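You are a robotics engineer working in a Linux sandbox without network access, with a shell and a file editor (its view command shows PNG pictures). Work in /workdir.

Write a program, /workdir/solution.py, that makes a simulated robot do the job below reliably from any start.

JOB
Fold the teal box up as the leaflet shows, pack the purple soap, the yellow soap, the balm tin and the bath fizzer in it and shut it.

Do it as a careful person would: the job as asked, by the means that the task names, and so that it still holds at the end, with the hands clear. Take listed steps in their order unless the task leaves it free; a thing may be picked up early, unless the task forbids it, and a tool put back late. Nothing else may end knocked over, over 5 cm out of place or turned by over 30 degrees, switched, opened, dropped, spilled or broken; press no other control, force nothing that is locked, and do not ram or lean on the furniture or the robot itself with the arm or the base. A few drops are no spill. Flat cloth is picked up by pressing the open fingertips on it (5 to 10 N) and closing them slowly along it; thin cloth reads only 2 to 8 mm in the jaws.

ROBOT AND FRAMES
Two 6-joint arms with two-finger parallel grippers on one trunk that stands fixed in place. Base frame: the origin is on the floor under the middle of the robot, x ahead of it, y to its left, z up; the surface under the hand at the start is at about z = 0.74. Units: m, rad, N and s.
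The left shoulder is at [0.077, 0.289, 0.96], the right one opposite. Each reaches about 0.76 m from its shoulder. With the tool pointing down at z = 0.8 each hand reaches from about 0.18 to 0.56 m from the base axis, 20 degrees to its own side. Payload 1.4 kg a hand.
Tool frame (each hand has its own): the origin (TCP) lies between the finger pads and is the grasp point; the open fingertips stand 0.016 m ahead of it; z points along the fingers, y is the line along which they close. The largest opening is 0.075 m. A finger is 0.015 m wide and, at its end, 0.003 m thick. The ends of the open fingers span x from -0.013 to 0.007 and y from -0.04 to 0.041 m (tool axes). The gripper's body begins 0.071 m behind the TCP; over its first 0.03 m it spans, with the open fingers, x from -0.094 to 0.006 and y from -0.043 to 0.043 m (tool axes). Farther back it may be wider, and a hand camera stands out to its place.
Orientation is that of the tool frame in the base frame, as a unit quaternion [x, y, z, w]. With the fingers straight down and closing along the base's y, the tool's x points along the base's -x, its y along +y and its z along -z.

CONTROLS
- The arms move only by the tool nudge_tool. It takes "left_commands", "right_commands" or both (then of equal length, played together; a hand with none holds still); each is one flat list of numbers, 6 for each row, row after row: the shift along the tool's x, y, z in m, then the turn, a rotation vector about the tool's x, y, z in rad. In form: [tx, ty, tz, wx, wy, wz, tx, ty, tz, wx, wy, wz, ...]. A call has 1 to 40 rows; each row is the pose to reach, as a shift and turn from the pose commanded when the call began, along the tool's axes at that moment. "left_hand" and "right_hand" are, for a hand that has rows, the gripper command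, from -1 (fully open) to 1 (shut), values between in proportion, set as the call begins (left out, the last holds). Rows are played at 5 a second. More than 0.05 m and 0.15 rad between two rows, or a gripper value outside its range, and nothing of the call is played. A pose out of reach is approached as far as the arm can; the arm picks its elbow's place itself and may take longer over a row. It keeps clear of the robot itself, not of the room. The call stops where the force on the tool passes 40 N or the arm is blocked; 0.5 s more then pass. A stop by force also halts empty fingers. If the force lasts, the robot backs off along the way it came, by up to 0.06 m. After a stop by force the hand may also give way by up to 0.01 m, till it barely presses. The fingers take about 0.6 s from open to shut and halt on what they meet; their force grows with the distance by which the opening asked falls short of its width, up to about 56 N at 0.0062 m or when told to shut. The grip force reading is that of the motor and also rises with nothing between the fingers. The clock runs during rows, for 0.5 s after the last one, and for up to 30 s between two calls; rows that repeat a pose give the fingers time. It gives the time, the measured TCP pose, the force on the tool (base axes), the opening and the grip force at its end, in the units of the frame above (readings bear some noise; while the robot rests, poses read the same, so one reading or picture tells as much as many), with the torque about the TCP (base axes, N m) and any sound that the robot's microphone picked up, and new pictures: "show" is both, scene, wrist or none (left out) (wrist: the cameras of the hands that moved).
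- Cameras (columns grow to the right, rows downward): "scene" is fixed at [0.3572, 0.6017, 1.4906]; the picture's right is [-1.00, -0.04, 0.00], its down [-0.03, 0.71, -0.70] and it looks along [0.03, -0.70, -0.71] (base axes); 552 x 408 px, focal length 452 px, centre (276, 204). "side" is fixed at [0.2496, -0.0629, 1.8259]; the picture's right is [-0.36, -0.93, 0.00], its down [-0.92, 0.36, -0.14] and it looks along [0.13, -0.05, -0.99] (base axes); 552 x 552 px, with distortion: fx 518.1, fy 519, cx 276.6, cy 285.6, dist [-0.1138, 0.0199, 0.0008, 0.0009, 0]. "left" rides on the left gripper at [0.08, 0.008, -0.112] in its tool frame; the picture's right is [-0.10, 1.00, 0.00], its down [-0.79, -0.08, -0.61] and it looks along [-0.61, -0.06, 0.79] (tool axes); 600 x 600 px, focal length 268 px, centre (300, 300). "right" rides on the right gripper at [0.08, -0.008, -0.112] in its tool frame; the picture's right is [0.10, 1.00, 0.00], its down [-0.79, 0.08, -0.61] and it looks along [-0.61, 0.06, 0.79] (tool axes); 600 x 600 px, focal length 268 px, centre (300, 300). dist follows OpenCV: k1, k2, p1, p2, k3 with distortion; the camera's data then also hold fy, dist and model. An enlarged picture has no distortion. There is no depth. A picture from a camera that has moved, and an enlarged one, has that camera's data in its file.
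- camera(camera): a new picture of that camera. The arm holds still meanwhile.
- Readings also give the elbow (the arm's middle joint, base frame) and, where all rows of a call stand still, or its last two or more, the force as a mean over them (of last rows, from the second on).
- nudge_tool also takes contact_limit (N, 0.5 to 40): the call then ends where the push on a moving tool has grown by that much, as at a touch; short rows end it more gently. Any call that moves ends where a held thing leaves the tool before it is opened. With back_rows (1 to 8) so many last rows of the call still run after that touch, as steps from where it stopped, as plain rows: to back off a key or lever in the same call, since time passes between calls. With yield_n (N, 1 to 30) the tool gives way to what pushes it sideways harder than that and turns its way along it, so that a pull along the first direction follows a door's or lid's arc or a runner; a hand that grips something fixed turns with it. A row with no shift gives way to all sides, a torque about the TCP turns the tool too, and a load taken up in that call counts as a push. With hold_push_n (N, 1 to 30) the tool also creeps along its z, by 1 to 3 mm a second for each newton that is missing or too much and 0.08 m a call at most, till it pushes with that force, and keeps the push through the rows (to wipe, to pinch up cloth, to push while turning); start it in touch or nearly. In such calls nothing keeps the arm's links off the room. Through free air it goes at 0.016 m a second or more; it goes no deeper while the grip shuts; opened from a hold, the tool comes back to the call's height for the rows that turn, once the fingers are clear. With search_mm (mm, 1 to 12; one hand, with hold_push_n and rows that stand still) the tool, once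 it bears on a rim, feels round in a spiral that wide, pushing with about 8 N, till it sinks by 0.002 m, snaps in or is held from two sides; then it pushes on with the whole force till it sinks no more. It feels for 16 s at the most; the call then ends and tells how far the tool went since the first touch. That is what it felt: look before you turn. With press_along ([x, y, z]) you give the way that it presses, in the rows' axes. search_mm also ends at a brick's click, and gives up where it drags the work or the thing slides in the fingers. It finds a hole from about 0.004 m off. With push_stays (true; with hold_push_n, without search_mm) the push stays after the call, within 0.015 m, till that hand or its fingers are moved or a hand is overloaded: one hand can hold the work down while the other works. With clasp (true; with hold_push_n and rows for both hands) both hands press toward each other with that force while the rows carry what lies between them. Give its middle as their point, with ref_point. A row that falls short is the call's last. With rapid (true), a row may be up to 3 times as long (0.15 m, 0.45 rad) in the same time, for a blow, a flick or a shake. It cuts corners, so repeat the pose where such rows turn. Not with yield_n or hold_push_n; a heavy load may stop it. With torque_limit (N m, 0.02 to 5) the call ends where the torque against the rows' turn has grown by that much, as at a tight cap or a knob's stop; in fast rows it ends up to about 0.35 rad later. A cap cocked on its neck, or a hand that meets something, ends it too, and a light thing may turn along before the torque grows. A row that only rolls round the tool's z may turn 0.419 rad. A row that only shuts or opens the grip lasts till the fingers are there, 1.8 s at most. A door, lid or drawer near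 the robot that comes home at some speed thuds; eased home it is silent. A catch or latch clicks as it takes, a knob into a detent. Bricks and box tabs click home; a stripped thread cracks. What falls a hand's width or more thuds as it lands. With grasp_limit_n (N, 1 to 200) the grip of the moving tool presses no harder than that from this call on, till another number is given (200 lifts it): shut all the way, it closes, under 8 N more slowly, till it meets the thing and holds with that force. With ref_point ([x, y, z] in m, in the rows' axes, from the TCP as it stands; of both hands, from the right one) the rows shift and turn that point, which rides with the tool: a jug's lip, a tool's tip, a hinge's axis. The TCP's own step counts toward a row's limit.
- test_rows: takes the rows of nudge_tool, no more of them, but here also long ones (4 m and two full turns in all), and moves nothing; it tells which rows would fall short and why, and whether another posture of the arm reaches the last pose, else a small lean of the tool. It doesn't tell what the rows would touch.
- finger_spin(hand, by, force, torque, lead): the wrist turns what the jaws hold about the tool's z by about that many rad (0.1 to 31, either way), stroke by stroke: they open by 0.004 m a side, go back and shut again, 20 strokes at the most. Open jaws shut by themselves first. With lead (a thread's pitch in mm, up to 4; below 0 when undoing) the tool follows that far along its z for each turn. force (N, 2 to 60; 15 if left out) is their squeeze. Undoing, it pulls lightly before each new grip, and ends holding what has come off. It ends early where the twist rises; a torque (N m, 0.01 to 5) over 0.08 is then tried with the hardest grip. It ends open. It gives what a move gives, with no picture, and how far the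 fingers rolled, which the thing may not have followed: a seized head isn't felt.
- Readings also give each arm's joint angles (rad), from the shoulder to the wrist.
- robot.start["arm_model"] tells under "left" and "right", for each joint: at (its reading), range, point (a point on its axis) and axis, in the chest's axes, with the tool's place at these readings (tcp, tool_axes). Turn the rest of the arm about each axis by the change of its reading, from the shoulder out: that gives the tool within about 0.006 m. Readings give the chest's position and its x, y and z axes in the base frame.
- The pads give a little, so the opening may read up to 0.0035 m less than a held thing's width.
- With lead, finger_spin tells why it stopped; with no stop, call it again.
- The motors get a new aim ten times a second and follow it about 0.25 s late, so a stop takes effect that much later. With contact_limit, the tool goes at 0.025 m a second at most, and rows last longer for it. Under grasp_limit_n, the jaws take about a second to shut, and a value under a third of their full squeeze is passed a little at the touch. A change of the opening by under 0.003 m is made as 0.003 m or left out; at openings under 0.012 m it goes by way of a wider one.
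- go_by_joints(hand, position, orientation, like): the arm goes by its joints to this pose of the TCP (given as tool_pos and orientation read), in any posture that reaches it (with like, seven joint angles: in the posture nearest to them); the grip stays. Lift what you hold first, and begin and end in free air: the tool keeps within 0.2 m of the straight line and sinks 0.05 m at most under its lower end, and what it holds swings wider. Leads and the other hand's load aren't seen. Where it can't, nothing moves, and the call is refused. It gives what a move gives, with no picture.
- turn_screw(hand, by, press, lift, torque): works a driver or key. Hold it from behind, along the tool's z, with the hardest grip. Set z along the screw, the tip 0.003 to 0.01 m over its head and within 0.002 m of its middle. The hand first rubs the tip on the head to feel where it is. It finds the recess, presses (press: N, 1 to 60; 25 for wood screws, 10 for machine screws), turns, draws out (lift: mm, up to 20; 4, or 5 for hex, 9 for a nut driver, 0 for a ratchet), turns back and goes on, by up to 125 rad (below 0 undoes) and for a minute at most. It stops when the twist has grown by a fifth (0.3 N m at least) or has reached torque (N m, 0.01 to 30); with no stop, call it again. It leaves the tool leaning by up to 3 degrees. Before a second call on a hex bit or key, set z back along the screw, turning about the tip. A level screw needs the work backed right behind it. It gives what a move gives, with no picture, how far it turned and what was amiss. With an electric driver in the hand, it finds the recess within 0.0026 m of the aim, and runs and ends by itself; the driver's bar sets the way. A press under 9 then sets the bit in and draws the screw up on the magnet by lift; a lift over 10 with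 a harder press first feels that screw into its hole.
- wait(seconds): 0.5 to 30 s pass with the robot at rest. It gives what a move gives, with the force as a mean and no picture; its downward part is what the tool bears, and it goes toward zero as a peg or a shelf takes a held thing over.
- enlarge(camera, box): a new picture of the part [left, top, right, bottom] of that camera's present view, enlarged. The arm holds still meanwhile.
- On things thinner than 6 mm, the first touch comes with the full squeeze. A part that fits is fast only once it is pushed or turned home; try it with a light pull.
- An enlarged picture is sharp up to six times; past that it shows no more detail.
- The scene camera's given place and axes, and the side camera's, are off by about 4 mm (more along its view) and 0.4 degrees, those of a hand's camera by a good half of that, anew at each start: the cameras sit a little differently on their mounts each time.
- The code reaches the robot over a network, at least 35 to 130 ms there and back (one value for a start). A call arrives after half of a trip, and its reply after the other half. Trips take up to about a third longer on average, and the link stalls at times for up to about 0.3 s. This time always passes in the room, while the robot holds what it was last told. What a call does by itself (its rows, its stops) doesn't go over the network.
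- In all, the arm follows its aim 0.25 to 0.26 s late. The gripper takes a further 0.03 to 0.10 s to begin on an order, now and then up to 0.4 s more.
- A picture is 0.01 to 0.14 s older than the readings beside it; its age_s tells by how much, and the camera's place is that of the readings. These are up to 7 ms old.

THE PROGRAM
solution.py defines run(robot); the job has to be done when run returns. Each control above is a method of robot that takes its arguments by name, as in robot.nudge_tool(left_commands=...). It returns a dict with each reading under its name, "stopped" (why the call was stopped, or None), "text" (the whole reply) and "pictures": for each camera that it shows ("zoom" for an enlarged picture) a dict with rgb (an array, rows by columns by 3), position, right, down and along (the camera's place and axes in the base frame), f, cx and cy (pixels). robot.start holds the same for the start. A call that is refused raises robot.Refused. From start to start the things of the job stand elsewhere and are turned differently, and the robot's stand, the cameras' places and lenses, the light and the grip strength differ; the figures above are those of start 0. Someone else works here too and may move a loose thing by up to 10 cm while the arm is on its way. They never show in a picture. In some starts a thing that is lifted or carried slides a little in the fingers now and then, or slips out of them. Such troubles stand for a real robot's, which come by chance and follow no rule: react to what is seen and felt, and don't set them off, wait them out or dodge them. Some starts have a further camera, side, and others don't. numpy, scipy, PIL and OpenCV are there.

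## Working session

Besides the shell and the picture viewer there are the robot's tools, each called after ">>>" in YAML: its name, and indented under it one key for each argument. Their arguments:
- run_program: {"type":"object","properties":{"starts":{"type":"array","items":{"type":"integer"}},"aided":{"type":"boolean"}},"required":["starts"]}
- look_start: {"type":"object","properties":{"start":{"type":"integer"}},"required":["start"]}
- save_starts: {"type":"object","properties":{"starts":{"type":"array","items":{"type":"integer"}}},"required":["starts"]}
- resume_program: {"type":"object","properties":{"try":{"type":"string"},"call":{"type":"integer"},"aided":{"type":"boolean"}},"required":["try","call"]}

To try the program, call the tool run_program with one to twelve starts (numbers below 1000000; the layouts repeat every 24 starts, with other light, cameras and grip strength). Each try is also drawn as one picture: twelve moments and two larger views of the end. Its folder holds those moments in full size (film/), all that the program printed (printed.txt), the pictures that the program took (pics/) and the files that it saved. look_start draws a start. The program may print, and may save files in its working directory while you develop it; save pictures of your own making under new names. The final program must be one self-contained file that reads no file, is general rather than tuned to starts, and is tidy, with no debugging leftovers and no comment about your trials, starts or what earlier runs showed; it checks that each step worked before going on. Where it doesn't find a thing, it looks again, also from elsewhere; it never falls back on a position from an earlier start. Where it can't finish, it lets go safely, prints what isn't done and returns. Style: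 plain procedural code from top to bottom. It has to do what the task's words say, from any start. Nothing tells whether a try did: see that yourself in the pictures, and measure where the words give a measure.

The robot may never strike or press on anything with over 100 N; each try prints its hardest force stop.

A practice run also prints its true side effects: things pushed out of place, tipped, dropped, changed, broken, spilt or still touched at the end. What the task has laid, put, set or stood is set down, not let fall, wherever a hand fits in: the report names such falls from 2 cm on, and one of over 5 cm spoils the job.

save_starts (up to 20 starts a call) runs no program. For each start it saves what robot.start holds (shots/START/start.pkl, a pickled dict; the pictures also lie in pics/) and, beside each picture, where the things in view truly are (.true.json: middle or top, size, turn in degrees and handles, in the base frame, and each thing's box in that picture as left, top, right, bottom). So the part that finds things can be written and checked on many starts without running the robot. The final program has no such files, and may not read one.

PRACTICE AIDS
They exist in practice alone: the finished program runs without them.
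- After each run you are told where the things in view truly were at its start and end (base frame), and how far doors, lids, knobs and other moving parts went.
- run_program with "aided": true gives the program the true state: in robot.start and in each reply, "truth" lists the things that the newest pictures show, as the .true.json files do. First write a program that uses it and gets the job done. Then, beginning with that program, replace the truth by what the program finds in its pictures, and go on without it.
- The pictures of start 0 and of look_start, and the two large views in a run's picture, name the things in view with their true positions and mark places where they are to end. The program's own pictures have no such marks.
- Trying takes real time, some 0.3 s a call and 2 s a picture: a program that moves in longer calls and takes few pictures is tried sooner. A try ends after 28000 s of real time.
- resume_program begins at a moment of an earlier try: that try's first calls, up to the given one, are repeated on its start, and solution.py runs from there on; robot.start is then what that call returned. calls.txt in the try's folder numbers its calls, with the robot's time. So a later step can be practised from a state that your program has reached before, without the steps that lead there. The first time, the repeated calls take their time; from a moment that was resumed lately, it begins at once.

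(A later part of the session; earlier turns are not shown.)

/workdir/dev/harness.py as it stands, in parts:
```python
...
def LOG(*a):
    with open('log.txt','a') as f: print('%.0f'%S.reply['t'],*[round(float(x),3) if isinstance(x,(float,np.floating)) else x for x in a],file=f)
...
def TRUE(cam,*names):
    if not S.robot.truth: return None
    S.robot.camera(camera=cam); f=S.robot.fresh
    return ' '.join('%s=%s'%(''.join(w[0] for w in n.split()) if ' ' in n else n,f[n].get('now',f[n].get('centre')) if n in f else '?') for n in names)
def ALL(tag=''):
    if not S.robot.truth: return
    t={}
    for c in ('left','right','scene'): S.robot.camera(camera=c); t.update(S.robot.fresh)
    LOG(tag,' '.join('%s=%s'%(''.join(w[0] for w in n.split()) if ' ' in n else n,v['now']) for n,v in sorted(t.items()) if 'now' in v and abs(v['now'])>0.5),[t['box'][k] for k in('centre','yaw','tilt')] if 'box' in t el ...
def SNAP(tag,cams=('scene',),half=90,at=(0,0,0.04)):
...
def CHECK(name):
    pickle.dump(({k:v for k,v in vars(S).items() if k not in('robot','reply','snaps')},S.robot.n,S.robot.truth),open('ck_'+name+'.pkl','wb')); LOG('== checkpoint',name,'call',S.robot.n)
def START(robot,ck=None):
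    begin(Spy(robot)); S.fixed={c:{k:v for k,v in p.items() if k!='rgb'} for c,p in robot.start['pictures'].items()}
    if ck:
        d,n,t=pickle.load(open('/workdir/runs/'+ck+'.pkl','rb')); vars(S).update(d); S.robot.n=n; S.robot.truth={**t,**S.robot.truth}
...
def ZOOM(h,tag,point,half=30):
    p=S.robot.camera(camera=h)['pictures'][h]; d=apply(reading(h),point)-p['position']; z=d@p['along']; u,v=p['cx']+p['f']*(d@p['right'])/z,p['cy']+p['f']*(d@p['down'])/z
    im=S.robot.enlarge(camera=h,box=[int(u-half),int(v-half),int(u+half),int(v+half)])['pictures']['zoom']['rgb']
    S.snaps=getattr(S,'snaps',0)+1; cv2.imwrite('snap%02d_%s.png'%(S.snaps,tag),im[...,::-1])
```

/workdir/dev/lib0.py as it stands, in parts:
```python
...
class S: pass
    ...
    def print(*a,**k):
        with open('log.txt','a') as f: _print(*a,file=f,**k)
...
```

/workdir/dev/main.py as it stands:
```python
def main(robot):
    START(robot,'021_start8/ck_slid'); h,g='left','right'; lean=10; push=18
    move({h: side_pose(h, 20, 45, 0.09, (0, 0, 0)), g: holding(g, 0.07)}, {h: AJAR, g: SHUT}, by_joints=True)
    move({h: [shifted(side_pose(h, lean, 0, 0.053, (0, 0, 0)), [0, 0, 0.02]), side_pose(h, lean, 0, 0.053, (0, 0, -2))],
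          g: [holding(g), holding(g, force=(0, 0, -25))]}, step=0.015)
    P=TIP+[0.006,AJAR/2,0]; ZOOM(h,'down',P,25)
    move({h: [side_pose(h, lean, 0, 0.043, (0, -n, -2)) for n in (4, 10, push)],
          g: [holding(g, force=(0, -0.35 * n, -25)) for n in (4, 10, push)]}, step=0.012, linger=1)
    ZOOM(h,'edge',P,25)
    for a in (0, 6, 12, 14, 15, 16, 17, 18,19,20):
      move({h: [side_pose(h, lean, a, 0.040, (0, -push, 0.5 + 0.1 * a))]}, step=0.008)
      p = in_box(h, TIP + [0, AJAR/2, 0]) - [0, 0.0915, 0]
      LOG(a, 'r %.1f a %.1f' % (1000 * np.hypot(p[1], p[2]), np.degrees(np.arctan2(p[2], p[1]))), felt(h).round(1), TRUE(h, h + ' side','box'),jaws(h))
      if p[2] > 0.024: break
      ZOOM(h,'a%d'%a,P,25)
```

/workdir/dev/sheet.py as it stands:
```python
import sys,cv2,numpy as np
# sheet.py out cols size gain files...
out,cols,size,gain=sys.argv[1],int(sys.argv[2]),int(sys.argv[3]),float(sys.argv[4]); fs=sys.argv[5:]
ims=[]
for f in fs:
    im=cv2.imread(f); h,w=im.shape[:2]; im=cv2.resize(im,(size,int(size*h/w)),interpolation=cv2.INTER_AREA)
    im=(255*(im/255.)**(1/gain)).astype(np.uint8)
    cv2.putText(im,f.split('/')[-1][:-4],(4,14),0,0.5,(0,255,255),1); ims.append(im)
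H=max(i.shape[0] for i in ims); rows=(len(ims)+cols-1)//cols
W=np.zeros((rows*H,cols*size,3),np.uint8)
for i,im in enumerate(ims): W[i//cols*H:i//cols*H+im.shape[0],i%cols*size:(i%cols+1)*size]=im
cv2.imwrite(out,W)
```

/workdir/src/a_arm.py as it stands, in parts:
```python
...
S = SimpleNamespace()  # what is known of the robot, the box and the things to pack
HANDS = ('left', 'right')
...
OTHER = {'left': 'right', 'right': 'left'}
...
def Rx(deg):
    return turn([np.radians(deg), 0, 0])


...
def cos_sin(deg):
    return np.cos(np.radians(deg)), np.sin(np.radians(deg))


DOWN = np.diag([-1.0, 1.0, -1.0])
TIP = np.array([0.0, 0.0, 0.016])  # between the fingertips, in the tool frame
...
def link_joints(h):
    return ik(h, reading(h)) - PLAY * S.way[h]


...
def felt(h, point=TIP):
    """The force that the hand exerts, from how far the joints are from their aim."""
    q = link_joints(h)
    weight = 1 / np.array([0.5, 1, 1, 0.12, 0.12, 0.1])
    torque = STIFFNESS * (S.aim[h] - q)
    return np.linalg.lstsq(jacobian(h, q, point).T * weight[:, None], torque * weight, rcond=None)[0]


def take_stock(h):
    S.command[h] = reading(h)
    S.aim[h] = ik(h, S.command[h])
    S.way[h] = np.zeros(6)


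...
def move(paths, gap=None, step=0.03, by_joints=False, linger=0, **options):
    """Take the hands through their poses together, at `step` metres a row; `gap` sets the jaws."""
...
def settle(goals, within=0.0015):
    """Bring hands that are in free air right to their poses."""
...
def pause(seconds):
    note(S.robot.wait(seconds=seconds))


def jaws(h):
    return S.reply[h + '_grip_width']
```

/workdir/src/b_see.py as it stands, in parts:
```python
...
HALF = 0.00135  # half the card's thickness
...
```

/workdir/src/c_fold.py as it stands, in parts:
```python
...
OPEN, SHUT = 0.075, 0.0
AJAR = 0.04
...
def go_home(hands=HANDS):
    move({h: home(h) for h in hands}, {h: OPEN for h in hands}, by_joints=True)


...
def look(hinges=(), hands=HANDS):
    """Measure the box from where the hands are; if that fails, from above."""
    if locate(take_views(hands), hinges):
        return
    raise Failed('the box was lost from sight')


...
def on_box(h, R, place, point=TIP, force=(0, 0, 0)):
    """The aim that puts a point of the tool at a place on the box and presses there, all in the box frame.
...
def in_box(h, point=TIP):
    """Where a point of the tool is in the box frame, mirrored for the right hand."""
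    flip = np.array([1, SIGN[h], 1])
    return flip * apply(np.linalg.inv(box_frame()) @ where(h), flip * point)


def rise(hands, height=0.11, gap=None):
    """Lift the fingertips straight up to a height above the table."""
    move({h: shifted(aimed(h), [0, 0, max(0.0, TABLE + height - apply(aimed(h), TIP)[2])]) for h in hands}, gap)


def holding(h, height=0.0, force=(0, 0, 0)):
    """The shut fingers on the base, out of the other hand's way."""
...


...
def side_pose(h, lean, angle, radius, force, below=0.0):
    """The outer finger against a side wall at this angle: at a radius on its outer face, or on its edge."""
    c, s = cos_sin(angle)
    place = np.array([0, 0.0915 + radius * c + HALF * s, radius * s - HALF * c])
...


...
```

```bash
cd /workdir; cat src/c_fold.py; cat dev/harness.py; cat dev/m.sh dev/l.sh dev/s.sh
```

```text
# ---------------------------------------------------------------- looking round

OPEN, SHUT = 0.075, 0.0
AJAR = 0.04


def own_side(h, M):
    """A pose given for the left hand, mirrored if the hand is the right one."""
    flip = np.diag([1.0, SIGN[h], 1.0, 1.0])
    return flip @ M @ flip


def home(h):
    return own_side(h, pose(DOWN, [0.30, 0.14, 0.95]))


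def go_home(hands=HANDS):
    move({h: home(h) for h in hands}, {h: OPEN for h in hands}, by_joints=True)


def survey():
    """Pictures from both hands in postures like those of the work."""
    views = []
    for place, R in (((0.30, 0.14, 0.95), DOWN), ((0.27, 0.13, 0.86), DOWN), ((0.42, 0.13, 0.86), DOWN),
                     ((0.38, 0.16, 0.86), Rz(-90) @ DOWN), ((0.40, 0.15, 0.86), Rx(-40) @ Rz(-90) @ DOWN),
                     ((0.36, 0.15, 0.84), Rx(-45) @ DOWN), ((0.38, 0.13, 0.93), Ry(-30) @ DOWN),
                     ((0.31, 0.14, 0.88), Rz(25) @ DOWN)):
        move({h: own_side(h, pose(R, place)) for h in HANDS}, {h: OPEN for h in HANDS}, by_joints=True, linger=1)
        views += take_views()
    return views


def find_blank():
    S.balance = {}
    for _ in range(3):
        views = survey()
        if calibrate(views):
            return views
    raise Failed('the flat box was not found')


def look(hinges=(), hands=HANDS):
    """Measure the box from where the hands are; if that fails, from above."""
    if locate(take_views(hands), hinges):
        return
    raise Failed('the box was lost from sight')


# ---------------------------------------------------------------- working on the box

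def on_box(h, R, place, point=TIP, force=(0, 0, 0)):
    """The aim that puts a point of the tool at a place on the box and presses there, all in the box frame.

    R, place, point and force are given for the left hand and mirrored for the right one."""
    B = box_frame()
    flip = np.array([1, SIGN[h], 1])
    M = B @ own_side(h, pose(R, place - R @ point))
    return pressing(h, M, B[:3, :3] @ (flip * force), flip * point)


def in_box(h, point=TIP):
    """Where a point of the tool is in the box frame, mirrored for the right hand."""
    flip = np.array([1, SIGN[h], 1])
    return flip * apply(np.linalg.inv(box_frame()) @ where(h), flip * point)


def rise(hands, height=0.11, gap=None):
    """Lift the fingertips straight up to a height above the table."""
    move({h: shifted(aimed(h), [0, 0, max(0.0, TABLE + height - apply(aimed(h), TIP)[2])]) for h in hands}, gap)


def holding(h, height=0.0, force=(0, 0, 0)):
    """The shut fingers on the base, out of the other hand's way."""
    return on_box(h, Rx(-22) @ DOWN, (0, 0.058, HALF + 0.0013 + height), force=force)


def hold_base(h, force):
    move({h: [holding(h, 0.015), holding(h), holding(h, force=(0, 0, -force))]}, step=0.015)


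WORK_PLACE = np.array([0.42, 0.07, 0.0])


def slide_blank():
    """Press on the flat blank with both hands and slide it to the work place."""
    start = S.place.copy()
    spots = {h: [0.05, 0, HALF + 0.001] + turn([0, 0, -start[2] / 2]) @ [0, 0.085 * SIGN[h], 0] for h in HANDS}

    def on_blank(place, height, force, drag=0.0):
        aims = {}
        for h in HANDS:
            R = own_side(h, pose(Rx(-15) @ Rz(-30) @ DOWN, 0))[:3, :3]
            tip = apply(box_frame(place), spots[h] + [0, 0, height])
            way = apply(box_frame(WORK_PLACE), spots[h]) - apply(box_frame(start), spots[h])
            aims[h] = pressing(h, pose(R, tip - R @ TIP), drag * way / (np.linalg.norm(way) + 0.005) - [0, 0, force])
        return aims

    places = [start + (WORK_PLACE - start) * [t * t, t, t] for t in np.linspace(0, 1, 7)]
    move(on_blank(start, 0.06, 0), {h: SHUT for h in HANDS}, by_joints=True)
    steps = [on_blank(start, 0.01, 0), on_blank(start, 0, 0)] + [on_blank(start, 0, 5)] + [on_blank(p, 0, 5, 2) for p in places]
    move({h: [step[h] for step in steps] for h in HANDS}, step=0.012)
    S.place = WORK_PLACE.copy()
    LOG('slid', [(in_box(h) - spots[h] * [1, SIGN[h], 1], felt(h).round(1)) for h in HANDS], TRUE('left', 'box'))
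    move(on_blank(S.place, 0.08, 0))


def side_pose(h, lean, angle, radius, force, below=0.0):
    """The outer finger against a side wall at this angle: at a radius on its outer face, or on its edge."""
    c, s = cos_sin(angle)
    place = np.array([0, 0.0915 + radius * c + HALF * s, radius * s - HALF * c])
    return on_box(h, Rx(-lean) @ DOWN, place, TIP + [0, AJAR / 2, -below], force)


def crease_side(h, push):
    """Push on the side wall's edge and take it up by friction until its crease gives."""
    g, lean = OTHER[h], LEAN[h]
    move({h: [shifted(side_pose(h, lean, 0, 0.053, (0, 0, 0)), [0, 0, 0.02]), side_pose(h, lean, 0, 0.053, (0, 0, -2))],
          g: [holding(g), holding(g, force=(0, 0, -25))]}, step=0.015)
    move({h: [side_pose(h, lean, 0, 0.043, (0, -n, -2)) for n in (4, 10, push)],
          g: [holding(g, force=(0, -0.35 * n, -25)) for n in (4, 10, push)]}, step=0.012, linger=1)
    LOG('edge', h, in_box(h, TIP + [0, AJAR / 2, 0]), felt(h))
    for a in (0, 4, 8, 12, 15, 18, 21, 24, 27):
      move({h: [side_pose(h, lean, a, 0.040, (0, -push, 0.5 + 0.1 * a))]}, step=0.008)
      p = in_box(h, TIP + [0, AJAR / 2, 0]) - [0, 0.0915, 0]
      LOG(a, 'r %.1f a %.1f' % (1000 * np.hypot(p[1], p[2]), np.degrees(np.arctan2(p[2], p[1]))), felt(h).round(1), TRUE(h, h + ' side'))
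      if p[2] > 0.024:
        break
    up = side_pose(h, 20, 90, 0.062, (0, 0, 0))
    move({h: [up, side_pose(h, 30, 45, 0.09, (0, 0, 0))], g: holding(g, force=(0, 0, -15))})


LEAN = {'left': 10, 'right': 14}


def set_side(h):
    """Fold a creased side wall well past upright and keep it there, so that it stays up."""
    def across(angle, force):
        return force * np.array([0, -cos_sin(angle)[1], cos_sin(angle)[0]])

    there = [side_pose(h, 30, a, 0.043, across(a, 2), 0.016) for a in np.linspace(20, 60, 4)]
    there += [side_pose(h, 30, a, 0.027, across(a, min(8, 0.08 * a))) for a in np.linspace(72, 145, 8)]
    move({h: [side_pose(h, 30, 20, 0.058, (0, 0, 0), 0.014)] + there}, step=0.015)
    LOG('over', TRUE(h, h + ' side'), felt(h).round(1))
    pause(6)
    back = [side_pose(h, 30, a, 0.028, (0, 0, 0)) for a in np.linspace(135, 60, 5)]
    move({h: back + [side_pose(h, 30, 50, 0.075, (0, 0, 0))]}, step=0.02)


def raise_side(h):
    g, name = OTHER[h], h + ' side'
    move({h: side_pose(h, 20, 45, 0.09, (0, 0, 0)), g: holding(g, 0.07)}, {h: AJAR, g: SHUT}, by_joints=True)
    look([name])
    crease_side(h, 18)
    S.folds[name] = 30
    look([name])
    LOG('creased', S.folds[name], S.place, TRUE(h, name))
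    if S.folds[name] < 15:
        raise Failed('side')
    set_side(h)
    S.folds[name] = 80
    look([name])
    LOG('set', S.folds[name], S.place, TRUE(h, name))
    rise(HANDS, 0.08)


def ear_pose(h, end, angle, force, clear=0.0, height=0.0):
    """The shut fingers against the outer face of an ear at this angle; `end` is -1 in front and 1 behind.

    At first the leaning tip pushes low down, so that the ear gives and not the wall; then the upright finger."""
    c, s = cos_sin(angle)
    out, inward = np.array([end * c, -s, 0]), np.array([-end * s, -c, 0])
    hinge = np.array([end * 0.0733, 0.0915, height]) - (HALF + clear) * inward
    roll = Rz(20 if end < 0 else 0)
    low = on_box(h, roll @ Rx(-30) @ DOWN, hinge + 0.038 * out - 0.004 * inward + [0, 0, 0.012], TIP, force * inward)
    radii = np.array([0.015, 0.008, 0])
    n = (roll @ DOWN).T @ inward
    point = TIP + [-0.008, 0, -0.017] + radii ** 2 * n / np.linalg.norm(radii * n)
    high = on_box(h, roll @ DOWN, hinge + 0.030 * out + [0, 0, 0.041], point, force * inward)
    return between(low, high, np.clip((angle - 45) / 50, 0, 1))


def fold_ear(h, end):
    name = h + (' front ear' if end < 0 else ' back ear')
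    move({h: ear_pose(h, end, 0, 0, 0.018, 0.05)}, {h: SHUT})
    move({h: ear_pose(h, end, 0, 0, 0.018)}, step=0.02)
    for part in ((0, 14, 28), (42, 56), (70, 84, 98), (112, 126, 140)):
        move({h: [ear_pose(h, end, a, 3.5) for a in part]}, step=0.02)
        LOG(part[-1], TRUE(h, name, h + ' side'), felt(h).round(1))
    pause(6)
    move({h: [ear_pose(h, end, a, 0, 0.004) for a in (125, 105, 85, 65)] + [ear_pose(h, end, 60, 0, 0.008, 0.05)]},
         step=0.02)
    S.folds[name] = 80
    LOG('set', name, TRUE(h, name, h + ' side'))


def fold_ears(h):
    g = OTHER[h]
    move({g: holding(g, 0.07), h: ear_pose(h, -1, 0, 0, 0.022, 0.06)}, {g: SHUT, h: SHUT}, by_joints=True)
    hold_base(g, 15)
    for end in (-1, 1):
        fold_ear(h, end)
    rise(HANDS, 0.08)


import pickle, os, traceback
np.set_printoptions(precision=4, suppress=True, linewidth=200)
def LOG(*a):
    with open('log.txt','a') as f: print('%.0f'%S.reply['t'],*[round(float(x),3) if isinstance(x,(float,np.floating)) else x for x in a],file=f)
class Spy:
    def __init__(s,r,n=0): s.r=r; s.n=n; s.start=r.start; s.Refused=r.Refused; s.truth={}; s.take(r.start)
    def take(s,r):
        if 'truth' in r: s.fresh={t['name'].replace('teal box ','').replace('teal ',''):t for t in r['truth']}; s.truth.update(s.fresh)
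    def __getattr__(s,k):
        def f(**kw):
            r=getattr(s.r,k)(**kw); s.n+=1; s.take(r)
            if k in('nudge_tool','wait'):
                if r['stopped'] or 'out of reach' in r['text']:
                    LOG('!!STOP',s.n,r['stopped'],[l[-110:] for l in r['text'].split('\n') if 'reach' in l]); S.stops=getattr(S,'stops',0)+1
                    if S.stops>getattr(S,'max_stops',1): raise RuntimeError('stops')
                for l in r['text'].split('\n'):
                    if any(w in l.lower() for w in('sound','click','thud','crack','heard')): LOG('!!',l[:150])
            return r
        return f
def TRUE(cam,*names):
    if not S.robot.truth: return None
    S.robot.camera(camera=cam); f=S.robot.fresh
    return ' '.join('%s=%s'%(''.join(w[0] for w in n.split()) if ' ' in n else n,f[n].get('now',f[n].get('centre')) if n in f else '?') for n in names)
def ALL(tag=''):
    if not S.robot.truth: return
    t={}
    for c in ('left','right','scene'): S.robot.camera(camera=c); t.update(S.robot.fresh)
    LOG(tag,' '.join('%s=%s'%(''.join(w[0] for w in n.split()) if ' ' in n else n,v['now']) for n,v in sorted(t.items()) if 'now' in v and abs(v['now'])>0.5),[t['box'][k] for k in('centre','yaw','tilt')] if 'box' in t else '')
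def SNAP(tag,cams=('scene',),half=90,at=(0,0,0.04)):
    for c in cams:
        if c in HANDS: im=S.robot.camera(camera=c)['pictures'][c]['rgb']
        else:
            p=S.robot.start['pictures'].get(c) or S.fixed.get(c)
            if p is None: continue
            d=apply(box_frame(),at)-p['position']; z=d@p['along']; u,v=p['cx']+p['f']*(d@p['right'])/z,p['cy']+p['f']*(d@p['down'])/z
            im=S.robot.enlarge(camera=c,box=[int(max(0,u-half)),int(max(0,v-half*.74)),int(min(552,u+half)),int(min(408 if c=='scene' else 552,v+half*.74))])['pictures']['zoom']['rgb']
        S.snaps=getattr(S,'snaps',0)+1
        cv2.imwrite('snap%02d_%s_%s.png'%(S.snaps,tag,c[:2]),im[...,::-1])
def CHECK(name):
    pickle.dump(({k:v for k,v in vars(S).items() if k not in('robot','reply','snaps')},S.robot.n,S.robot.truth),open('ck_'+name+'.pkl','wb')); LOG('== checkpoint',name,'call',S.robot.n)
def START(robot,ck=None):
    begin(Spy(robot)); S.fixed={c:{k:v for k,v in p.items() if k!='rgb'} for c,p in robot.start['pictures'].items()}
    if ck:
        d,n,t=pickle.load(open('/workdir/runs/'+ck+'.pkl','rb')); vars(S).update(d); S.robot.n=n; S.robot.truth={**t,**S.robot.truth}
def run(robot):
    try: main(robot)
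    except Exception: LOG(traceback.format_exc()[-900:])
def ZOOM(h,tag,point,half=30):
    p=S.robot.camera(camera=h)['pictures'][h]; d=apply(reading(h),point)-p['position']; z=d@p['along']; u,v=p['cx']+p['f']*(d@p['right'])/z,p['cy']+p['f']*(d@p['down'])/z
    im=S.robot.enlarge(camera=h,box=[int(u-half),int(v-half),int(u+half),int(v+half)])['pictures']['zoom']['rgb']
    S.snaps=getattr(S,'snaps',0)+1; cv2.imwrite('snap%02d_%s.png'%(S.snaps,tag),im[...,::-1])
#!/bin/bash
# m.sh  (main on stdin)
cat > /workdir/dev/main.py; cat /workdir/src/*.py /workdir/dev/harness.py /workdir/dev/main.py > /workdir/solution.py; python3 -m py_compile /workdir/solution.py && python3 -m pyflakes /workdir/solution.py 2>/dev/null | grep undefined
#!/bin/bash
n=$(ls -d /workdir/runs/* | tail -1 | xargs basename | cut -d_ -f1)
for d in /workdir/runs/${n}_*; do echo "## $d"; cat $d/log.txt; done
#!/bin/bash
# contact sheet of the last run's snaps: s.sh cols size [glob]
n=$(ls -d /workdir/runs/* | tail -1 | xargs basename | cut -d_ -f1)
python3 /workdir/dev/sheet.py /tmp/s.png $1 $2 1.4 /workdir/runs/${n}_*/snap${3:-*}.png
```

View /workdir/start0/pics/000_scene.png

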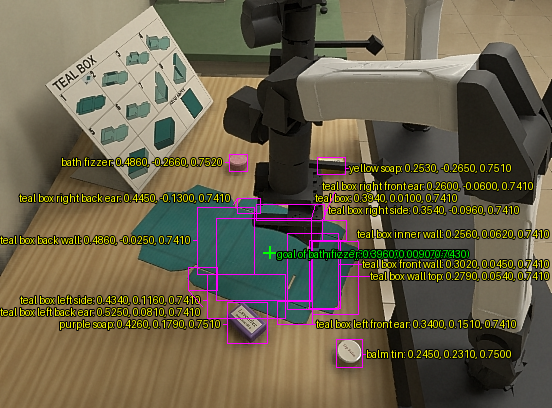

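```bash
cd /workdir; cat runs/022_start8/log.txt; cat runs/021_start8/log.txt; python3 -c "
import json
d=json.load(open('shots/0/pics/000_scene.true.json'))
print(json.dumps(d)[:5000])"; ls shots/0/pics
```

```text
49 0 r 33.8 a -2.8 [ -0.9 -16.8   1.6] ls=0.0 box=[0.408, 0.061, 0.741] 0.042
50 6 r 33.6 a 5.9 [ -0.7 -16.9   1.8] ls=8.7 box=[0.408, 0.061, 0.741] 0.042
52 12 r 34.0 a 14.4 [ -0.6 -17.    2. ] ls=13.4 box=[0.408, 0.061, 0.741] 0.041
53 14 r 33.8 a 18.0 [ -0.5 -16.9   1.9] ls=17.8 box=[0.409, 0.061, 0.741] 0.041
55 15 r 60.2 a 148.5 [1.  0.3 2.6] ls=3.7 box=[0.409, 0.061, 0.741] 0.04
34 slid [(array([-0.0077,  0.0007, -0.0019]), array([ 2.6,  0.7, -5. ])), (array([-0.0106,  0.0036,  0.    ]), array([ 2.7,  1.1, -5.7]))] box=[0.408, 0.061, 0.741]
39 [ 0.4081  0.0661 -0.0104]
39 == checkpoint slid call 31
48 edge left [-0.0004  0.1259 -0.002 ] [ -0.54   -16.5357  -0.9473]
49 0 r 33.9 a -3.1 [ -0.7 -16.9   1.8] ls=0.4
50 4 r 33.9 a 2.4 [ -0.8 -16.9   2. ] ls=4.5
51 8 r 34.0 a 8.2 [ -0.8 -16.9   2.1] ls=8.8
52 12 r 33.7 a 14.8 [ -0.5 -16.9   1.9] ls=14.1
53 15 r 34.1 a 20.9 [ -0.4 -17.    1.6] ls=18.8
54 18 r 61.5 a 144.8 [ 0.7 -0.3  2.4] ls=6.1
56 creased 5.033 [ 0.4078  0.0671 -0.016 ] ls=6.1
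56 Traceback (most recent call last):
  File "solution.py", line 792, in run
    try: main(robot)
         ~~~~^^^^^^^
  File "solution.py", line 796, in main
    for h in HANDS: raise_side(h)
                    ~~~~~~~~~~^^^
  File "solution.py", line 700, in raise_side
    raise Failed('side')
<run_path>.Failed: side

{"time_s": 0.0, "things": [{"name": "teal box", "centre": [0.394, 0.01, 0.741], "size": [0.183, 0.153, 0.003], "yaw": -111.0, "tilt": 0, "foot_top_z": [0.74, 0.743], "box": [216, 218, 311, 300]}, {"name": "purple soap", "centre": [0.426, 0.179, 0.751], "size": [0.066, 0.042, 0.022], "yaw": 137.0, "tilt": 0, "foot_top_z": [0.74, 0.762], "box": [227, 302, 267, 343]}, {"name": "teal box inside", "top": [0.396, 0.009, 0.743], "size": [0.156, 0.116], "yaw": -111.0}, {"name": "yellow soap", "centre": [0.253, -0.265, 0.751], "size": [0.066, 0.042, 0.022], "yaw": -175.0, "tilt": 0, "foot_top_z": [0.74, 0.762], "box": [317, 157, 345, 174]}, {"name": "balm tin", "centre": [0.245, 0.231, 0.75], "size": [0.043, 0.043, 0.02], "yaw": 130.0, "tilt": 0, "foot_top_z": [0.74, 0.76], "box": [336, 339, 362, 367]}, {"name": "bath fizzer", "centre": [0.486, -0.266, 0.752], "size": [0.046, 0.046, 0.024], "yaw": 159.0, "tilt": 0, "foot_top_z": [0.74, 0.764], "box": [229, 154, 247, 171]}, {"name": "teal box left front ear", "centre": [0.34, 0.151, 0.741], "handles": [[0.318, 0.15, 0.741]], "moves": "turns", "axis": [0.36, 0.93, 0.0], "pivot": [0.366, 0.142, 0.741], "now": -0.0, "shut_open": [90.0, 0.0], "box": [277, 301, 312, 324]}, {"name": "teal box wall top", "centre": [0.279, 0.054, 0.741], "moves": "turns", "axis": [0.36, 0.93, 0.0], "pivot": [0.282, 0.052, 0.741], "now": -0.0, "shut_open": [90.0, 0.0], "box": [309, 240, 340, 308]}, {"name": "teal box front wall", "centre":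 [0.302, 0.045, 0.741], "moves": "turns", "axis": [0.36, 0.93, 0.0], "pivot": [0.322, 0.037, 0.741], "now": -0.0, "shut_open": [90.0, 0.0], "box": [287, 233, 338, 309]}, {"name": "teal box inner wall", "centre": [0.256, 0.062, 0.741], "handles": [[0.244, 0.067, 0.741]], "moves": "turns", "axis": [0.36, 0.93, 0.0], "pivot": [0.276, 0.055, 0.741], "now": 0.0, "shut_open": [90.0, 0.0], "box": [312, 241, 358, 314]}, {"name": "teal box left side", "centre": [0.434, 0.116, 0.741], "moves": "turns", "axis": [0.93, -0.36, 0.0], "pivot": [0.427, 0.095, 0.741], "now": 0.0, "shut_open": [90.0, 0.0], "box": [207, 274, 285, 318]}, {"name": "teal box right side", "centre": [0.354, -0.096, 0.741], "moves": "turns", "axis": [-0.93, 0.36, 0.0], "pivot": [0.361, -0.076, 0.741], "now": 0.0, "shut_open": [90.0, 0.0], "box": [256, 204, 324, 220]}, {"name": "teal box right front ear", "centre": [0.26, -0.06, 0.741], "handles": [[0.242, -0.049, 0.741]], "moves": "turns", "axis": [0.36, 0.93, 0.0], "pivot": [0.285, -0.07, 0.741], "now": -0.0, "shut_open": [90.0, 0.0], "box": [322, 220, 346, 240]}, {"name": "teal box right back ear", "centre": [0.445, -0.13, 0.741], "handles": [[0.463, -0.133, 0.741]], "moves": "turns", "axis": [-0.36, -0.93, 0.0], "pivot": [0.422, -0.123, 0.741], "now": 0.0, "shut_open": [90.0, 0.0], "box": [237, 198, 260, 213]}, {"name": "teal box left back ear", "centre": [0.525, 0.081, 0.741], "handles": [[0.539, 0.066, 0.741]], "moves": "turns", "axis": [-0.36, -0.93, 0.0], "pivot": [0.503, 0.09, 0.741], "now": 0.0, "shut_open": [90.0, 0.0], "box": [188, 267, 217, 290]}, {"name": "teal box back wall", "centre": [0.486, -0.025, 0.741], "moves": "turns", "axis": [-0.36, -0.93, 0.0], "pivot": [0.466, -0.017, 0.741], "now": -0.0, "shut_open": [90.0, 0.0], "box": [197, 207, 254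, 274]}]}
000_left.json
000_left.png
000_left.true.json
000_right.json
000_right.png
000_right.true.json
000_scene.json
000_scene.png
000_scene.true.json
000_side.json
000_side.png
000_side.true.json
```

```bash
cd /workdir; dev/m.sh <<'EOF'
def straddle(h, roll, force, gap=0.046, bias=0.0, up=0.0):
    R = Rx(roll) @ DOWN
    inner = TIP + [0, -gap/2 - 0.002, 0]
    place = np.array([0, 0.0875, HALF + up])
    at = inner + [0, bias, 0]
    return on_box(h, R, place + R @ (at - inner), at, force)
def crease1(h, N, P, H):
    name = h+' side'
    move({h: straddle(h, -3.4, (0,0,0), 0.05, up=0.05)}, {h: 0.05}, by_joints=True)
    look([name], [h])
    move({h: straddle(h, -3.4, (0,0,0), 0.05, up=0.008)}, step=0.02)
    settle({h: straddle(h, -3.4, (0,0,0), 0.05, up=0.008)})
    move({h: [straddle(h, -3.4, (0,0,-f), 0.05, 0.014) for f in (0, 8, P)]}, step=0.01, linger=1)
    LOG('down', jaws(h), in_box(h, TIP+[0,-0.027,0]), in_box(h, TIP+[0,0.025,0]), felt(h).round(1))
    move({h: straddle(h, -3.4, (0,-H,-P), 0.046, 0.01)}, {h: 0.0}, linger=6, grasp_limit_n=N)
    LOG('shut', jaws(h), S.reply[h+'_finger_force'], in_box(h, TIP+[0,-jaws(h)/2-0.002,0]), in_box(h, TIP+[0,jaws(h)/2,0]))
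    SNAP('shut', [h])
    for a in (5, 12, 18, 24, 30, 36):
        move({h: straddle(h, a, (0,-H,-P), 0.046)}, step=0.01)
        LOG(a, jaws(h), in_box(h, TIP+[0,-jaws(h)/2-0.002,0]), in_box(h, TIP+[0,jaws(h)/2,0]), felt(h).round(1), TRUE(h, name, 'box'))
    SNAP('rolled', [h])
    move({h: straddle(h, 30, (0,0,-3), 0.046)}, step=0.02)
    move({h: straddle(h, 30, (0,0,0), 0.046, up=0.005)}, {h: 0.065}, linger=2, grasp_limit_n=200)
    move({h: straddle(h, 10, (0,0,0), 0.046, up=0.07)})
    LOG('after', TRUE(h, name, 'box'))
def main(robot):
    START(robot, '021_start8/ck_slid')
    S.max_stops = 3
    go_home()
    crease1('left', 16, 24, 5)
    go_home()
    crease1('right', 20, 28, 5)
    go_home()
    CHECK('creased')
EOF
```

```text
(no output)
```

>>> resume_program:
  try: "021_start8"
  call: 31
  aided: true

```text
start 8: the program ran to its end; ended at 94 s after 51 calls; force stops 0; side effects: none; picture: runs/023_start8/film.png
truly, at the start (base frame, m): teal box middle [0.383, 0.05, 0.741], turned -90.0 degrees; purple soap middle [0.28, 0.381, 0.751], turned 131.0 degrees; teal box inside top [0.385, 0.05, 0.743], turned -90.0 degrees; yellow soap middle [0.314, -0.124, 0.751], turned 79.0 degrees; balm tin middle [0.337, 0.262, 0.75], turned 87.0 degrees; bath fizzer middle [0.252, -0.205, 0.752], turned 98.0 degrees; teal box right front ear middle [0.283, -0.063, 0.741], turned to -0.0 degrees (shut 90.0, open 0.0); teal box right side middle [0.383, -0.063, 0.741], turned to 0.0 degrees (shut 90.0, open 0.0); teal box left front ear middle [0.283, 0.163, 0.741], turned to -0.0 degrees (shut 90.0, open 0.0); teal box left side middle [0.383, 0.163, 0.741], turned to 0.0 degrees (shut 90.0, open 0.0); teal box front wall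 middle [0.285, 0.05, 0.741], turned to -0.0 degrees (shut 90.0, open 0.0); teal box wall top middle [0.26, 0.05, 0.741], turned to -0.0 degrees (shut 90.0, open 0.0); teal box inner wall middle [0.236, 0.05, 0.741], turned to 0.0 degrees (shut 90.0, open 0.0); teal box right back ear middle [0.481, -0.063, 0.741], turned to 0.0 degrees (shut 90.0, open 0.0); teal box left back ear middle [0.481, 0.163, 0.741], turned to 0.0 degrees (shut 90.0, open 0.0); teal box back wall middle [0.482, 0.05, 0.741], turned to -0.0 degrees (shut 90.0, open 0.0)
truly, at the end (base frame, m): teal box middle [0.41, 0.058, 0.742], turned -92.0 degrees; purple soap middle [0.28, 0.381, 0.751], turned 131.0 degrees; teal box inside top [0.412, 0.058, 0.743], turned -92.0 degrees; yellow soap middle [0.314, -0.124, 0.751], turned 79.0 degrees; balm tin middle [0.337, 0.262, 0.75], turned 87.0 degrees; bath fizzer middle [0.252, -0.205, 0.752], turned 98.0 degrees; teal box right front ear middle [0.307, -0.051, 0.744], turned to 0.0 degrees (shut 90.0, open 0.0); teal box left front ear middle [0.314, 0.174, 0.746], turned to 0.0 degrees (shut 90.0, open 0.0); teal box right side middle [0.407, -0.055, 0.744], turned to 7.4 degrees (shut 90.0, open 0.0); teal box wall top middle [0.287, 0.062, 0.742], turned to -0.0 degrees (shut 90.0, open 0.0); teal box front wall middle [0.312, 0.062, 0.742], turned to 0.3 degrees (shut 90.0, open 0.0); teal box inner wall middle [0.263, 0.063, 0.742], turned to -0.0 degrees (shut 90.0, open 0.0); teal box left side middle [0.414, 0.171, 0.746], turned to 12.4 degrees (shut 90.0, open 0.0); teal box right back ear middle [0.504, -0.057, 0.744], turned to 0.1 degrees (shut 90.0, open 0.0); teal box left back ear middle [0.512, 0.168, 0.746], turned to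 0.0 degrees (shut 90.0, open 0.0); teal box back wall middle [0.509, 0.055, 0.742], turned to -0.0 degrees (shut 90.0, open 0.0)
truly, parts that move: teal box right front ear turns from 90 (shut) to 0 (open) degrees: -0 at the start, -0 to -0 on the way, 0 at the end; teal box right side turns from 90 (shut) to 0 (open) degrees: 0 at the start, 0 to 27.9 on the way, 7.4 at the end; teal box left front ear turns from 90 (shut) to 0 (open) degrees: -0 at the start, -0 to 0.1 on the way, 0 at the end; teal box left side turns from 90 (shut) to 0 (open) degrees: 0 at the start, 0 to 38.9 on the way, 12.4 at the end; teal box front wall turns from 90 (shut) to 0 (open) degrees: -0 at the start, -0 to 0.3 on the way, 0.3 at the end; teal box wall top turns from 90 (shut) to 0 (open) degrees: -0 at the start, -0 to -0 on the way, -0 at the end; teal box inner wall turns from 90 (shut) to 0 (open) degrees: 0 at the start, 0 to 0 on the way, -0 at the end; teal box right back ear turns from 90 (shut) to 0 (open) degrees: 0 at the start, 0 to 0.1 on the way, 0.1 at the end
```

```bash
cd /workdir; dev/l.sh; dev/s.sh 4 300
```

```text
## /workdir/runs/023_start8
46 down 0.05 [-0.0054  0.0899 -0.0053] [-0.0053  0.1418 -0.0079] [  0.5   1.4 -22. ]
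48 shut 0.044 17.1 [-0.003   0.0881 -0.0038] [-0.0028  0.1338 -0.0066]
50 5 0.044 [-0.0026  0.0871 -0.0036] [-0.0024  0.1325 -0.0001] [  0.9  -2.4 -22.3] ls=8.9 box=[0.408, 0.063, 0.741]
51 12 0.043 [-0.0025  0.0862 -0.0034] [-0.0024  0.1305  0.0056] [  1.   -2.7 -21.9] ls=16.5 box=[0.408, 0.063, 0.741]
52 18 0.043 [-0.0026  0.0858 -0.0034] [-0.0026  0.1288  0.0097] [  1.   -2.9 -21.4] ls=22.3 box=[0.408, 0.063, 0.741]
54 24 0.043 [-0.0026  0.0854 -0.0035] [-0.0026  0.1264  0.0141] [  1.2  -3.2 -21.6] ls=28.8 box=[0.408, 0.063, 0.741]
56 30 0.039 [-0.0028  0.0876 -0.0032] [-0.0029  0.1231  0.0171] [  1.   -3.5 -21.8] ls=33.2 box=[0.409, 0.062, 0.741]
57 36 0.039 [-0.0028  0.0874 -0.0032] [-0.003   0.1207  0.0206] [  1.2  -3.9 -21.7] ls=38.9 box=[0.408, 0.062, 0.741]
63 after ls=12.3 box=[0.408, 0.057, 0.742]
74 down 0.05 [-0.0049  0.0922 -0.005 ] [-0.0048  0.1441 -0.0071] [ -1.2  -1.7 -26.2]
76 shut 0.043 16.7 [-0.0016  0.0908 -0.0006] [-0.0016  0.1353 -0.0031]
79 5 0.042 [-0.0012  0.0894  0.    ] [-0.0012  0.1337  0.0037] [ -0.9   2.1 -28. ] rs=8.6 box=[0.408, 0.055, 0.741]
80 12 0.042 [-0.002   0.0883  0.0003] [-0.002   0.1315  0.0093] [ -0.5   2.2 -27.6] rs=16.2 box=[0.408, 0.055, 0.741]
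82 18 0.042 [-0.0027  0.0875  0.    ] [-0.0026  0.1293  0.0134] [ -0.3   2.4 -27.3] rs=22.4 box=[0.408, 0.056, 0.741]
84 24 0.04 [-0.0037  0.0889  0.0004] [-0.0037  0.1271  0.0175] [ -0.1   2.7 -27.3] rs=27.9 box=[0.408, 0.056, 0.741]
86 30 0.0 [-0.0023  0.0874  0.0019] [-0.0024  0.0892  0.0027] [ -1.7  -0.3 -25.6] rs=4.2 box=[0.412, 0.06, 0.743]
87 36 0.0 [-0.0027  0.0876  0.0021] [-0.0029  0.0894  0.003 ] [ -2.6  -1.2 -25.9] rs=4.2 box=[0.412, 0.06, 0.742]
87 !!STOP 78 None ['s far as the arm can: row 5 (row 5: joint 4 at its end (1 is at the shoulder); short by 0.017 m and 0.035 rad)']
89 !!STOP 79 None ['s far as the arm can: row 1 (row 1: joint 4 at its end (1 is at the shoulder); short by 0.006 m and 0.052 rad)']
92 after rs=7.4 box=[0.41, 0.058, 0.742]
94 == checkpoint creased call 82
```

```bash
cd /workdir; dev/m.sh <<'EOF'
def across(angle, force):
    return force * np.array([0, -cos_sin(angle)[1], cos_sin(angle)[0]])
def wedge(h):
    g, name = OTHER[h], h+' side'
    move({h: side_pose(h, 35, 45, 0.09, (0, 0, 0)), g: holding(g, 0.07)}, {h: AJAR, g: SHUT}, by_joints=True)
    S.folds[name] = 10
    look([name])
    LOG('seen', S.folds[name], S.place, TRUE(h, name, 'box'))
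    move({h: [side_pose(h, 35, 15, 0.055, (0, 0, 0)), side_pose(h, 35, 0, 0.053, (0, 0, -2))],
          g: [holding(g), holding(g, force=(0, 0, -18))]}, step=0.015)
    move({h: [side_pose(h, 35, 0, 0.034, (0, -3, -2))]}, step=0.008)
    LOG('in', TRUE(h, name, 'box'), in_box(h, TIP+[0,0.02,0]))
    move({h: [side_pose(h, 35, a, 0.030, across(a, 3)) for a in (15, 30, 45, 60)]}, step=0.012)
    LOG('up', TRUE(h, name, 'box'))
def over(h, t):
    name = h+' side'
    move({h: [side_pose(h, 30, a, 0.027, across(a, min(8, 0.08 * a))) for a in np.linspace(72, 145, 8)]}, step=0.015)
    LOG('over', TRUE(h, name), felt(h).round(1))
    while t > 0:
        pause(min(t, 30)); t -= 30
    move({h: [side_pose(h, 30, a, 0.028, (0, 0, 0)) for a in np.linspace(135, 60, 5)]}, step=0.02)
    LOG('released', TRUE(h, name))
    pause(5)
    LOG('5 s later', TRUE(h, name))
def main(robot):
    START(robot, '023_start8/ck_creased')
    S.max_stops = 3; S.stops = 0
    wedge('left')
    for t in (0, 6, 20, 60):
        over('left', t)
    pause(30); LOG('30 s later', TRUE('left', 'left side'))
    move({'left': side_pose('left', 30, 50, 0.075, (0, 0, 0))}); rise(HANDS, 0.09)
    S.folds['left side'] = 80
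    wedge('right')
    over('right', 6)
    move({'right': side_pose('right', 30, 50, 0.075, (0, 0, 0))}); rise(HANDS, 0.09)
    S.folds['right side'] = 80
    go_home()
    look(['left side', 'right side'])
    LOG(S.folds['left side'], S.folds['right side'], S.place); ALL()
    CHECK('sides')
EOF
```

```text
(no output)
```

>>> resume_program:
  try: "023_start8"
  call: 82
  aided: true

```text
start 8: the program ran to its end; ended at 300 s after 65 calls; force stops 1, the hardest at 45 N; side effects: none; picture: runs/024_start8/film.png
truly, at the start (base frame, m): teal box middle [0.383, 0.05, 0.741], turned -90.0 degrees; purple soap middle [0.28, 0.381, 0.751], turned 131.0 degrees; teal box inside top [0.385, 0.05, 0.743], turned -90.0 degrees; yellow soap middle [0.314, -0.124, 0.751], turned 79.0 degrees; balm tin middle [0.337, 0.262, 0.75], turned 87.0 degrees; bath fizzer middle [0.252, -0.205, 0.752], turned 98.0 degrees; teal box right front ear middle [0.283, -0.063, 0.741], turned to -0.0 degrees (shut 90.0, open 0.0); teal box right side middle [0.383, -0.063, 0.741], turned to 0.0 degrees (shut 90.0, open 0.0); teal box left front ear middle [0.283, 0.163, 0.741], turned to -0.0 degrees (shut 90.0, open 0.0); teal box left side middle [0.383, 0.163, 0.741], turned to 0.0 degrees (shut 90.0, open 0.0); teal box front wall middle [0.285, 0.05, 0.741], turned to -0.0 degrees (shut 90.0, open 0.0); teal box wall top middle [0.26, 0.05, 0.741], turned to -0.0 degrees (shut 90.0, open 0.0); teal box inner wall middle [0.236, 0.05, 0.741], turned to 0.0 degrees (shut 90.0, open 0.0); teal box right back ear middle [0.481, -0.063, 0.741], turned to 0.0 degrees (shut 90.0, open 0.0); teal box left back ear middle [0.481, 0.163, 0.741], turned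 to 0.0 degrees (shut 90.0, open 0.0); teal box back wall middle [0.482, 0.05, 0.741], turned to -0.0 degrees (shut 90.0, open 0.0)
truly, at the end (base frame, m): teal box middle [0.405, 0.116, 0.742], turned -94.0 degrees; purple soap middle [0.28, 0.381, 0.751], turned 131.0 degrees; teal box inside top [0.407, 0.116, 0.743], turned -94.0 degrees; yellow soap middle [0.314, -0.124, 0.751], turned 79.0 degrees; balm tin middle [0.337, 0.262, 0.75], turned 87.0 degrees; bath fizzer middle [0.252, -0.205, 0.752], turned 98.0 degrees; teal box left front ear middle [0.313, 0.224, 0.762], turned to -13.2 degrees (shut 90.0, open 0.0); teal box front wall middle [0.307, 0.124, 0.742], turned to 0.3 degrees (shut 90.0, open 0.0); teal box wall top middle [0.282, 0.125, 0.742], turned to -0.0 degrees (shut 90.0, open 0.0); teal box right front ear middle [0.296, 0.011, 0.746], turned to 0.0 degrees (shut 90.0, open 0.0); teal box inner wall middle [0.258, 0.127, 0.742], turned to -0.0 degrees (shut 90.0, open 0.0); teal box left side middle [0.412, 0.21, 0.763], turned to 81.3 degrees (shut 90.0, open 0.0); teal box right side middle [0.396, 0.004, 0.746], turned to 11.5 degrees (shut 90.0, open 0.0); teal box left back ear middle [0.509, 0.209, 0.762], turned to -13.2 degrees (shut 90.0, open 0.0); teal box back wall middle [0.503, 0.108, 0.742], turned to -0.0 degrees (shut 90.0, open 0.0); teal box right back ear middle [0.494, -0.004, 0.746], turned to 0.0 degrees (shut 90.0, open 0.0)
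truly, parts that move: teal box right front ear turns from 90 (shut) to 0 (open) degrees: -0 at the start, -0 to -0 on the way, 0 at the end; teal box right side turns from 90 (shut) to 0 (open) degrees: 0 at the start, 0 to 27.9 on the way, 11.5 at the end; teal box left front ear turns from 90 (shut) to 0 (open) degrees: -0 at the start, -28 to 0.1 on the way, -13.2 at the end; teal box left side turns from 90 (shut) to 0 (open) degrees: 0 at the start, 0 to 146 on the way, 81.3 at the end; teal box front wall turns from 90 (shut) to 0 (open) degrees: -0 at the start, -0 to 0.3 on the way, 0.3 at the end; teal box wall top turns from 90 (shut) to 0 (open) degrees: -0 at the start, -0 to -0 on the way, -0 at the end; teal box inner wall turns from 90 (shut) to 0 (open) degrees: 0 at the start, 0 to 0 on the way, -0 at the end; teal box right back ear turns from 90 (shut) to 0 (open) degrees: 0 at the start, 0 to 0.1 on the way, 0 at the end
```

```bash
cd /workdir; dev/l.sh
```

```text
## /workdir/runs/024_start8
96 seen 11.455 [ 0.409   0.0671 -0.0167] ls=12.4 box=[0.41, 0.058, 0.742]
102 in ls=16.4 box=[0.412, 0.063, 0.741] [-0.0013  0.1252 -0.0022]
103 up ls=51.9 box=[0.412, 0.063, 0.741]
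106 over ls=135.5 [-0.1 -5.2 -6.1]
108 released ls=70.3
114 5 s later ls=70.3
117 over ls=139.2 [ 0.5 -4.1 -7.5]
125 released ls=82.7
131 5 s later ls=82.7
134 over ls=140.1 [ 0.5 -3.7 -8. ]
157 released ls=85.2
162 5 s later ls=85.2
165 over ls=142.6 [ 0.5 -3.1 -7. ]
228 released ls=87.2
234 5 s later ls=87.2
265 30 s later ls=87.2
270 seen 7.178 [0.398  0.0549 0.0158] rs=7.6 box=[0.4, 0.051, 0.741]
275 in rs=7.6 box=[0.4, 0.05, 0.741] [-0.0056  0.137  -0.001 ]
275 !!STOP 131 stopped in row 4 (right hand): the force on the tool passed its limit at 45 N (the readings are from after the stop); the commanded pose is now the measured one []
276 up rs=8.9 box=[0.399, 0.05, 0.741]
279 over rs=11.5 [-0.1  0.1  0.3]
288 released rs=11.5
294 5 s later rs=11.5
299 64.594 73.795 [0.4021 0.1049 0.0028]
299  lbe=-13.2 lfe=-13.2 ls=81.3 rs=11.5 [[0.405, 0.116, 0.742], -94.0, 0]
299 == checkpoint sides call 147
```

```bash
cd /workdir; ls runs/024_start8 runs/024_start8/film; sed -n '44,52p' runs/024_start8/calls.txt | cut -c1-300; grep -n -E '^ *(12[6-9]|13[0-2])' runs/024_start8/calls.txt | cut -c1-400
```

```text
runs/024_start8:
calls.txt
ck_sides.pkl
film
film.png
log.txt
pics
printed.txt
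solution.py

runs/024_start8/film:
00_39s.png
01_51s.png
02_61s.png
03_74s.png
04_86s.png
05_97s.png
06_123s.png
07_155s.png
08_196s.png
09_265s.png
10_295s.png
11_300s.png
44 52.6 s camera
45 54.1 s nudge_tool
46 54.2 s camera
47 56.0 s nudge_tool
48 56.1 s camera
49 57.4 s nudge_tool
50 57.5 s camera
51 57.9 s camera
52 60.1 s nudge_tool
126:126 270.3 s camera
127:127 270.7 s camera
128:128 273.2 s nudge_tool
129:129 274.6 s nudge_tool
130:130 274.8 s camera
131:131 276.1 s nudge_tool
132:132 276.2 s camera
```

```bash
cd /workdir; ls runs/024_start8/pics | tail -30 | tr '\n' ' '; python3 dev/sheet.py /tmp/s.png 3 420 1.4 runs/024_start8/film/09* runs/024_start8/film/10* $(ls runs/024_start8/pics/*right.png | tail -8 | head -4)
```

```text
147_left.json 147_left.png 150_left.json 150_left.png 154_left.json 154_left.png 155_right.json 155_right.png 156_right.json 156_right.png 159_right.json 159_right.png 161_right.json 161_right.png 164_right.json 164_right.png 167_right.json 167_right.png 169_right.json 169_right.png 174_left.json 174_left.png 175_right.json 175_right.png 176_left.json 176_left.png 177_right.json 177_right.png 178_scene.json 178_scene.png 
```

View /tmp/s.png

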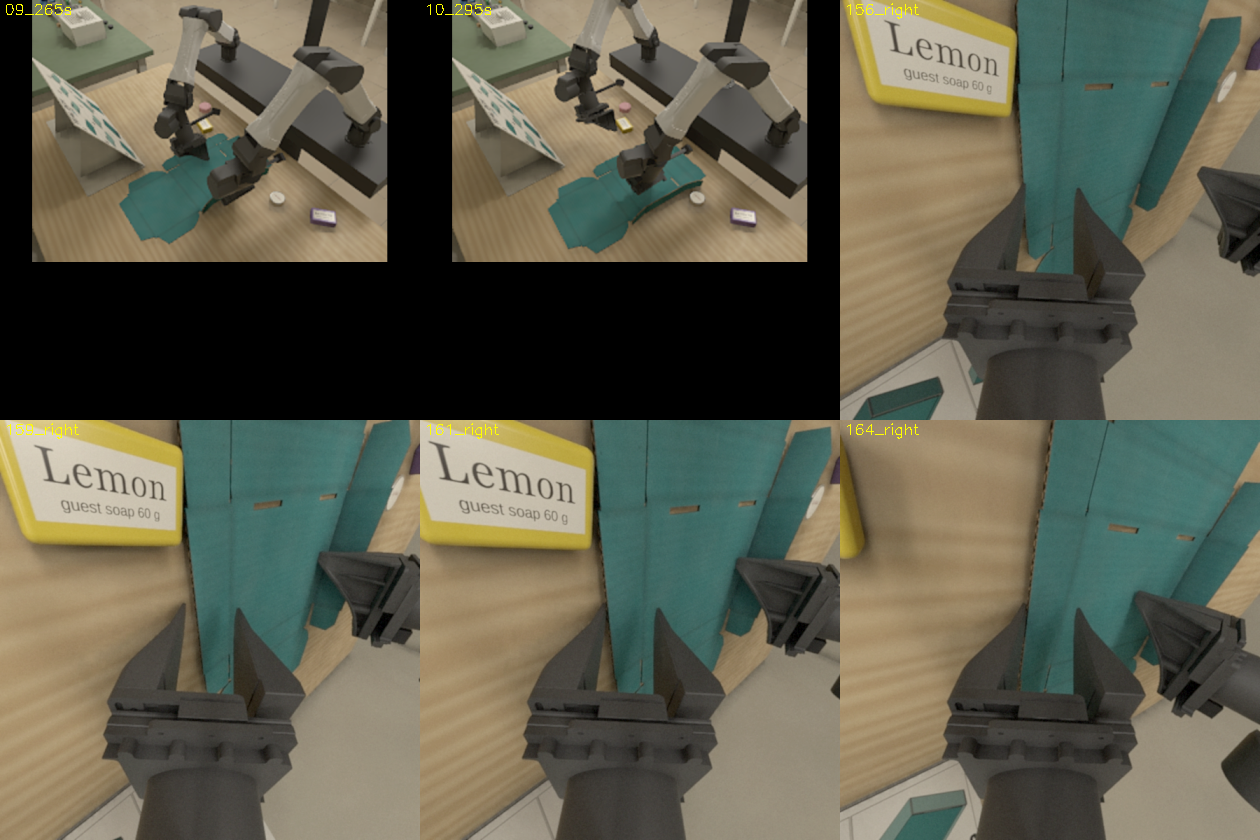

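```bash
cd /workdir; dev/m.sh <<'EOF'
def across(angle, force):
    return force * np.array([0, -cos_sin(angle)[1], cos_sin(angle)[0]])
def main(robot):
    START(robot, '024_start8/ck_sides')
    S.max_stops = 3; S.stops = 0
    for h in HANDS: take_stock(h)
    S.place = np.array([0.398, 0.0549, 0.0158]); S.folds['right side'] = 7.2
    h, g, name = 'right', 'left', 'right side'
    def show(t):
        LOG(t, in_box(h, TIP+[0,0.02,0]), felt(h).round(1), S.reply[h+'_ft_force'], np.degrees(S.aim[h]-link_joints(h)).round(1), np.degrees(link_joints(h)).round(0), TRUE(h, name))
    move({h: [side_pose(h, 35, 15, 0.055, (0, 0, 0)), side_pose(h, 35, 0, 0.053, (0, 0, -2))],
          g: [holding(g), holding(g, force=(0, 0, -18))]}, step=0.015)
    show('down')
    move({h: [side_pose(h, 35, 0, 0.034, (0, -3, -2))]}, step=0.008)
    show('in')
    ZOOM(h, 'in', TIP+[0,-0.02,0])
    for a in (15, 30, 45, 60):
        move({h: [side_pose(h, 35, a, 0.030, across(a, 3))]}, step=0.012)
        show(a)
        ZOOM(h, 'a', TIP+[0,-0.02,0])
EOF
```

```text
(no output)
```

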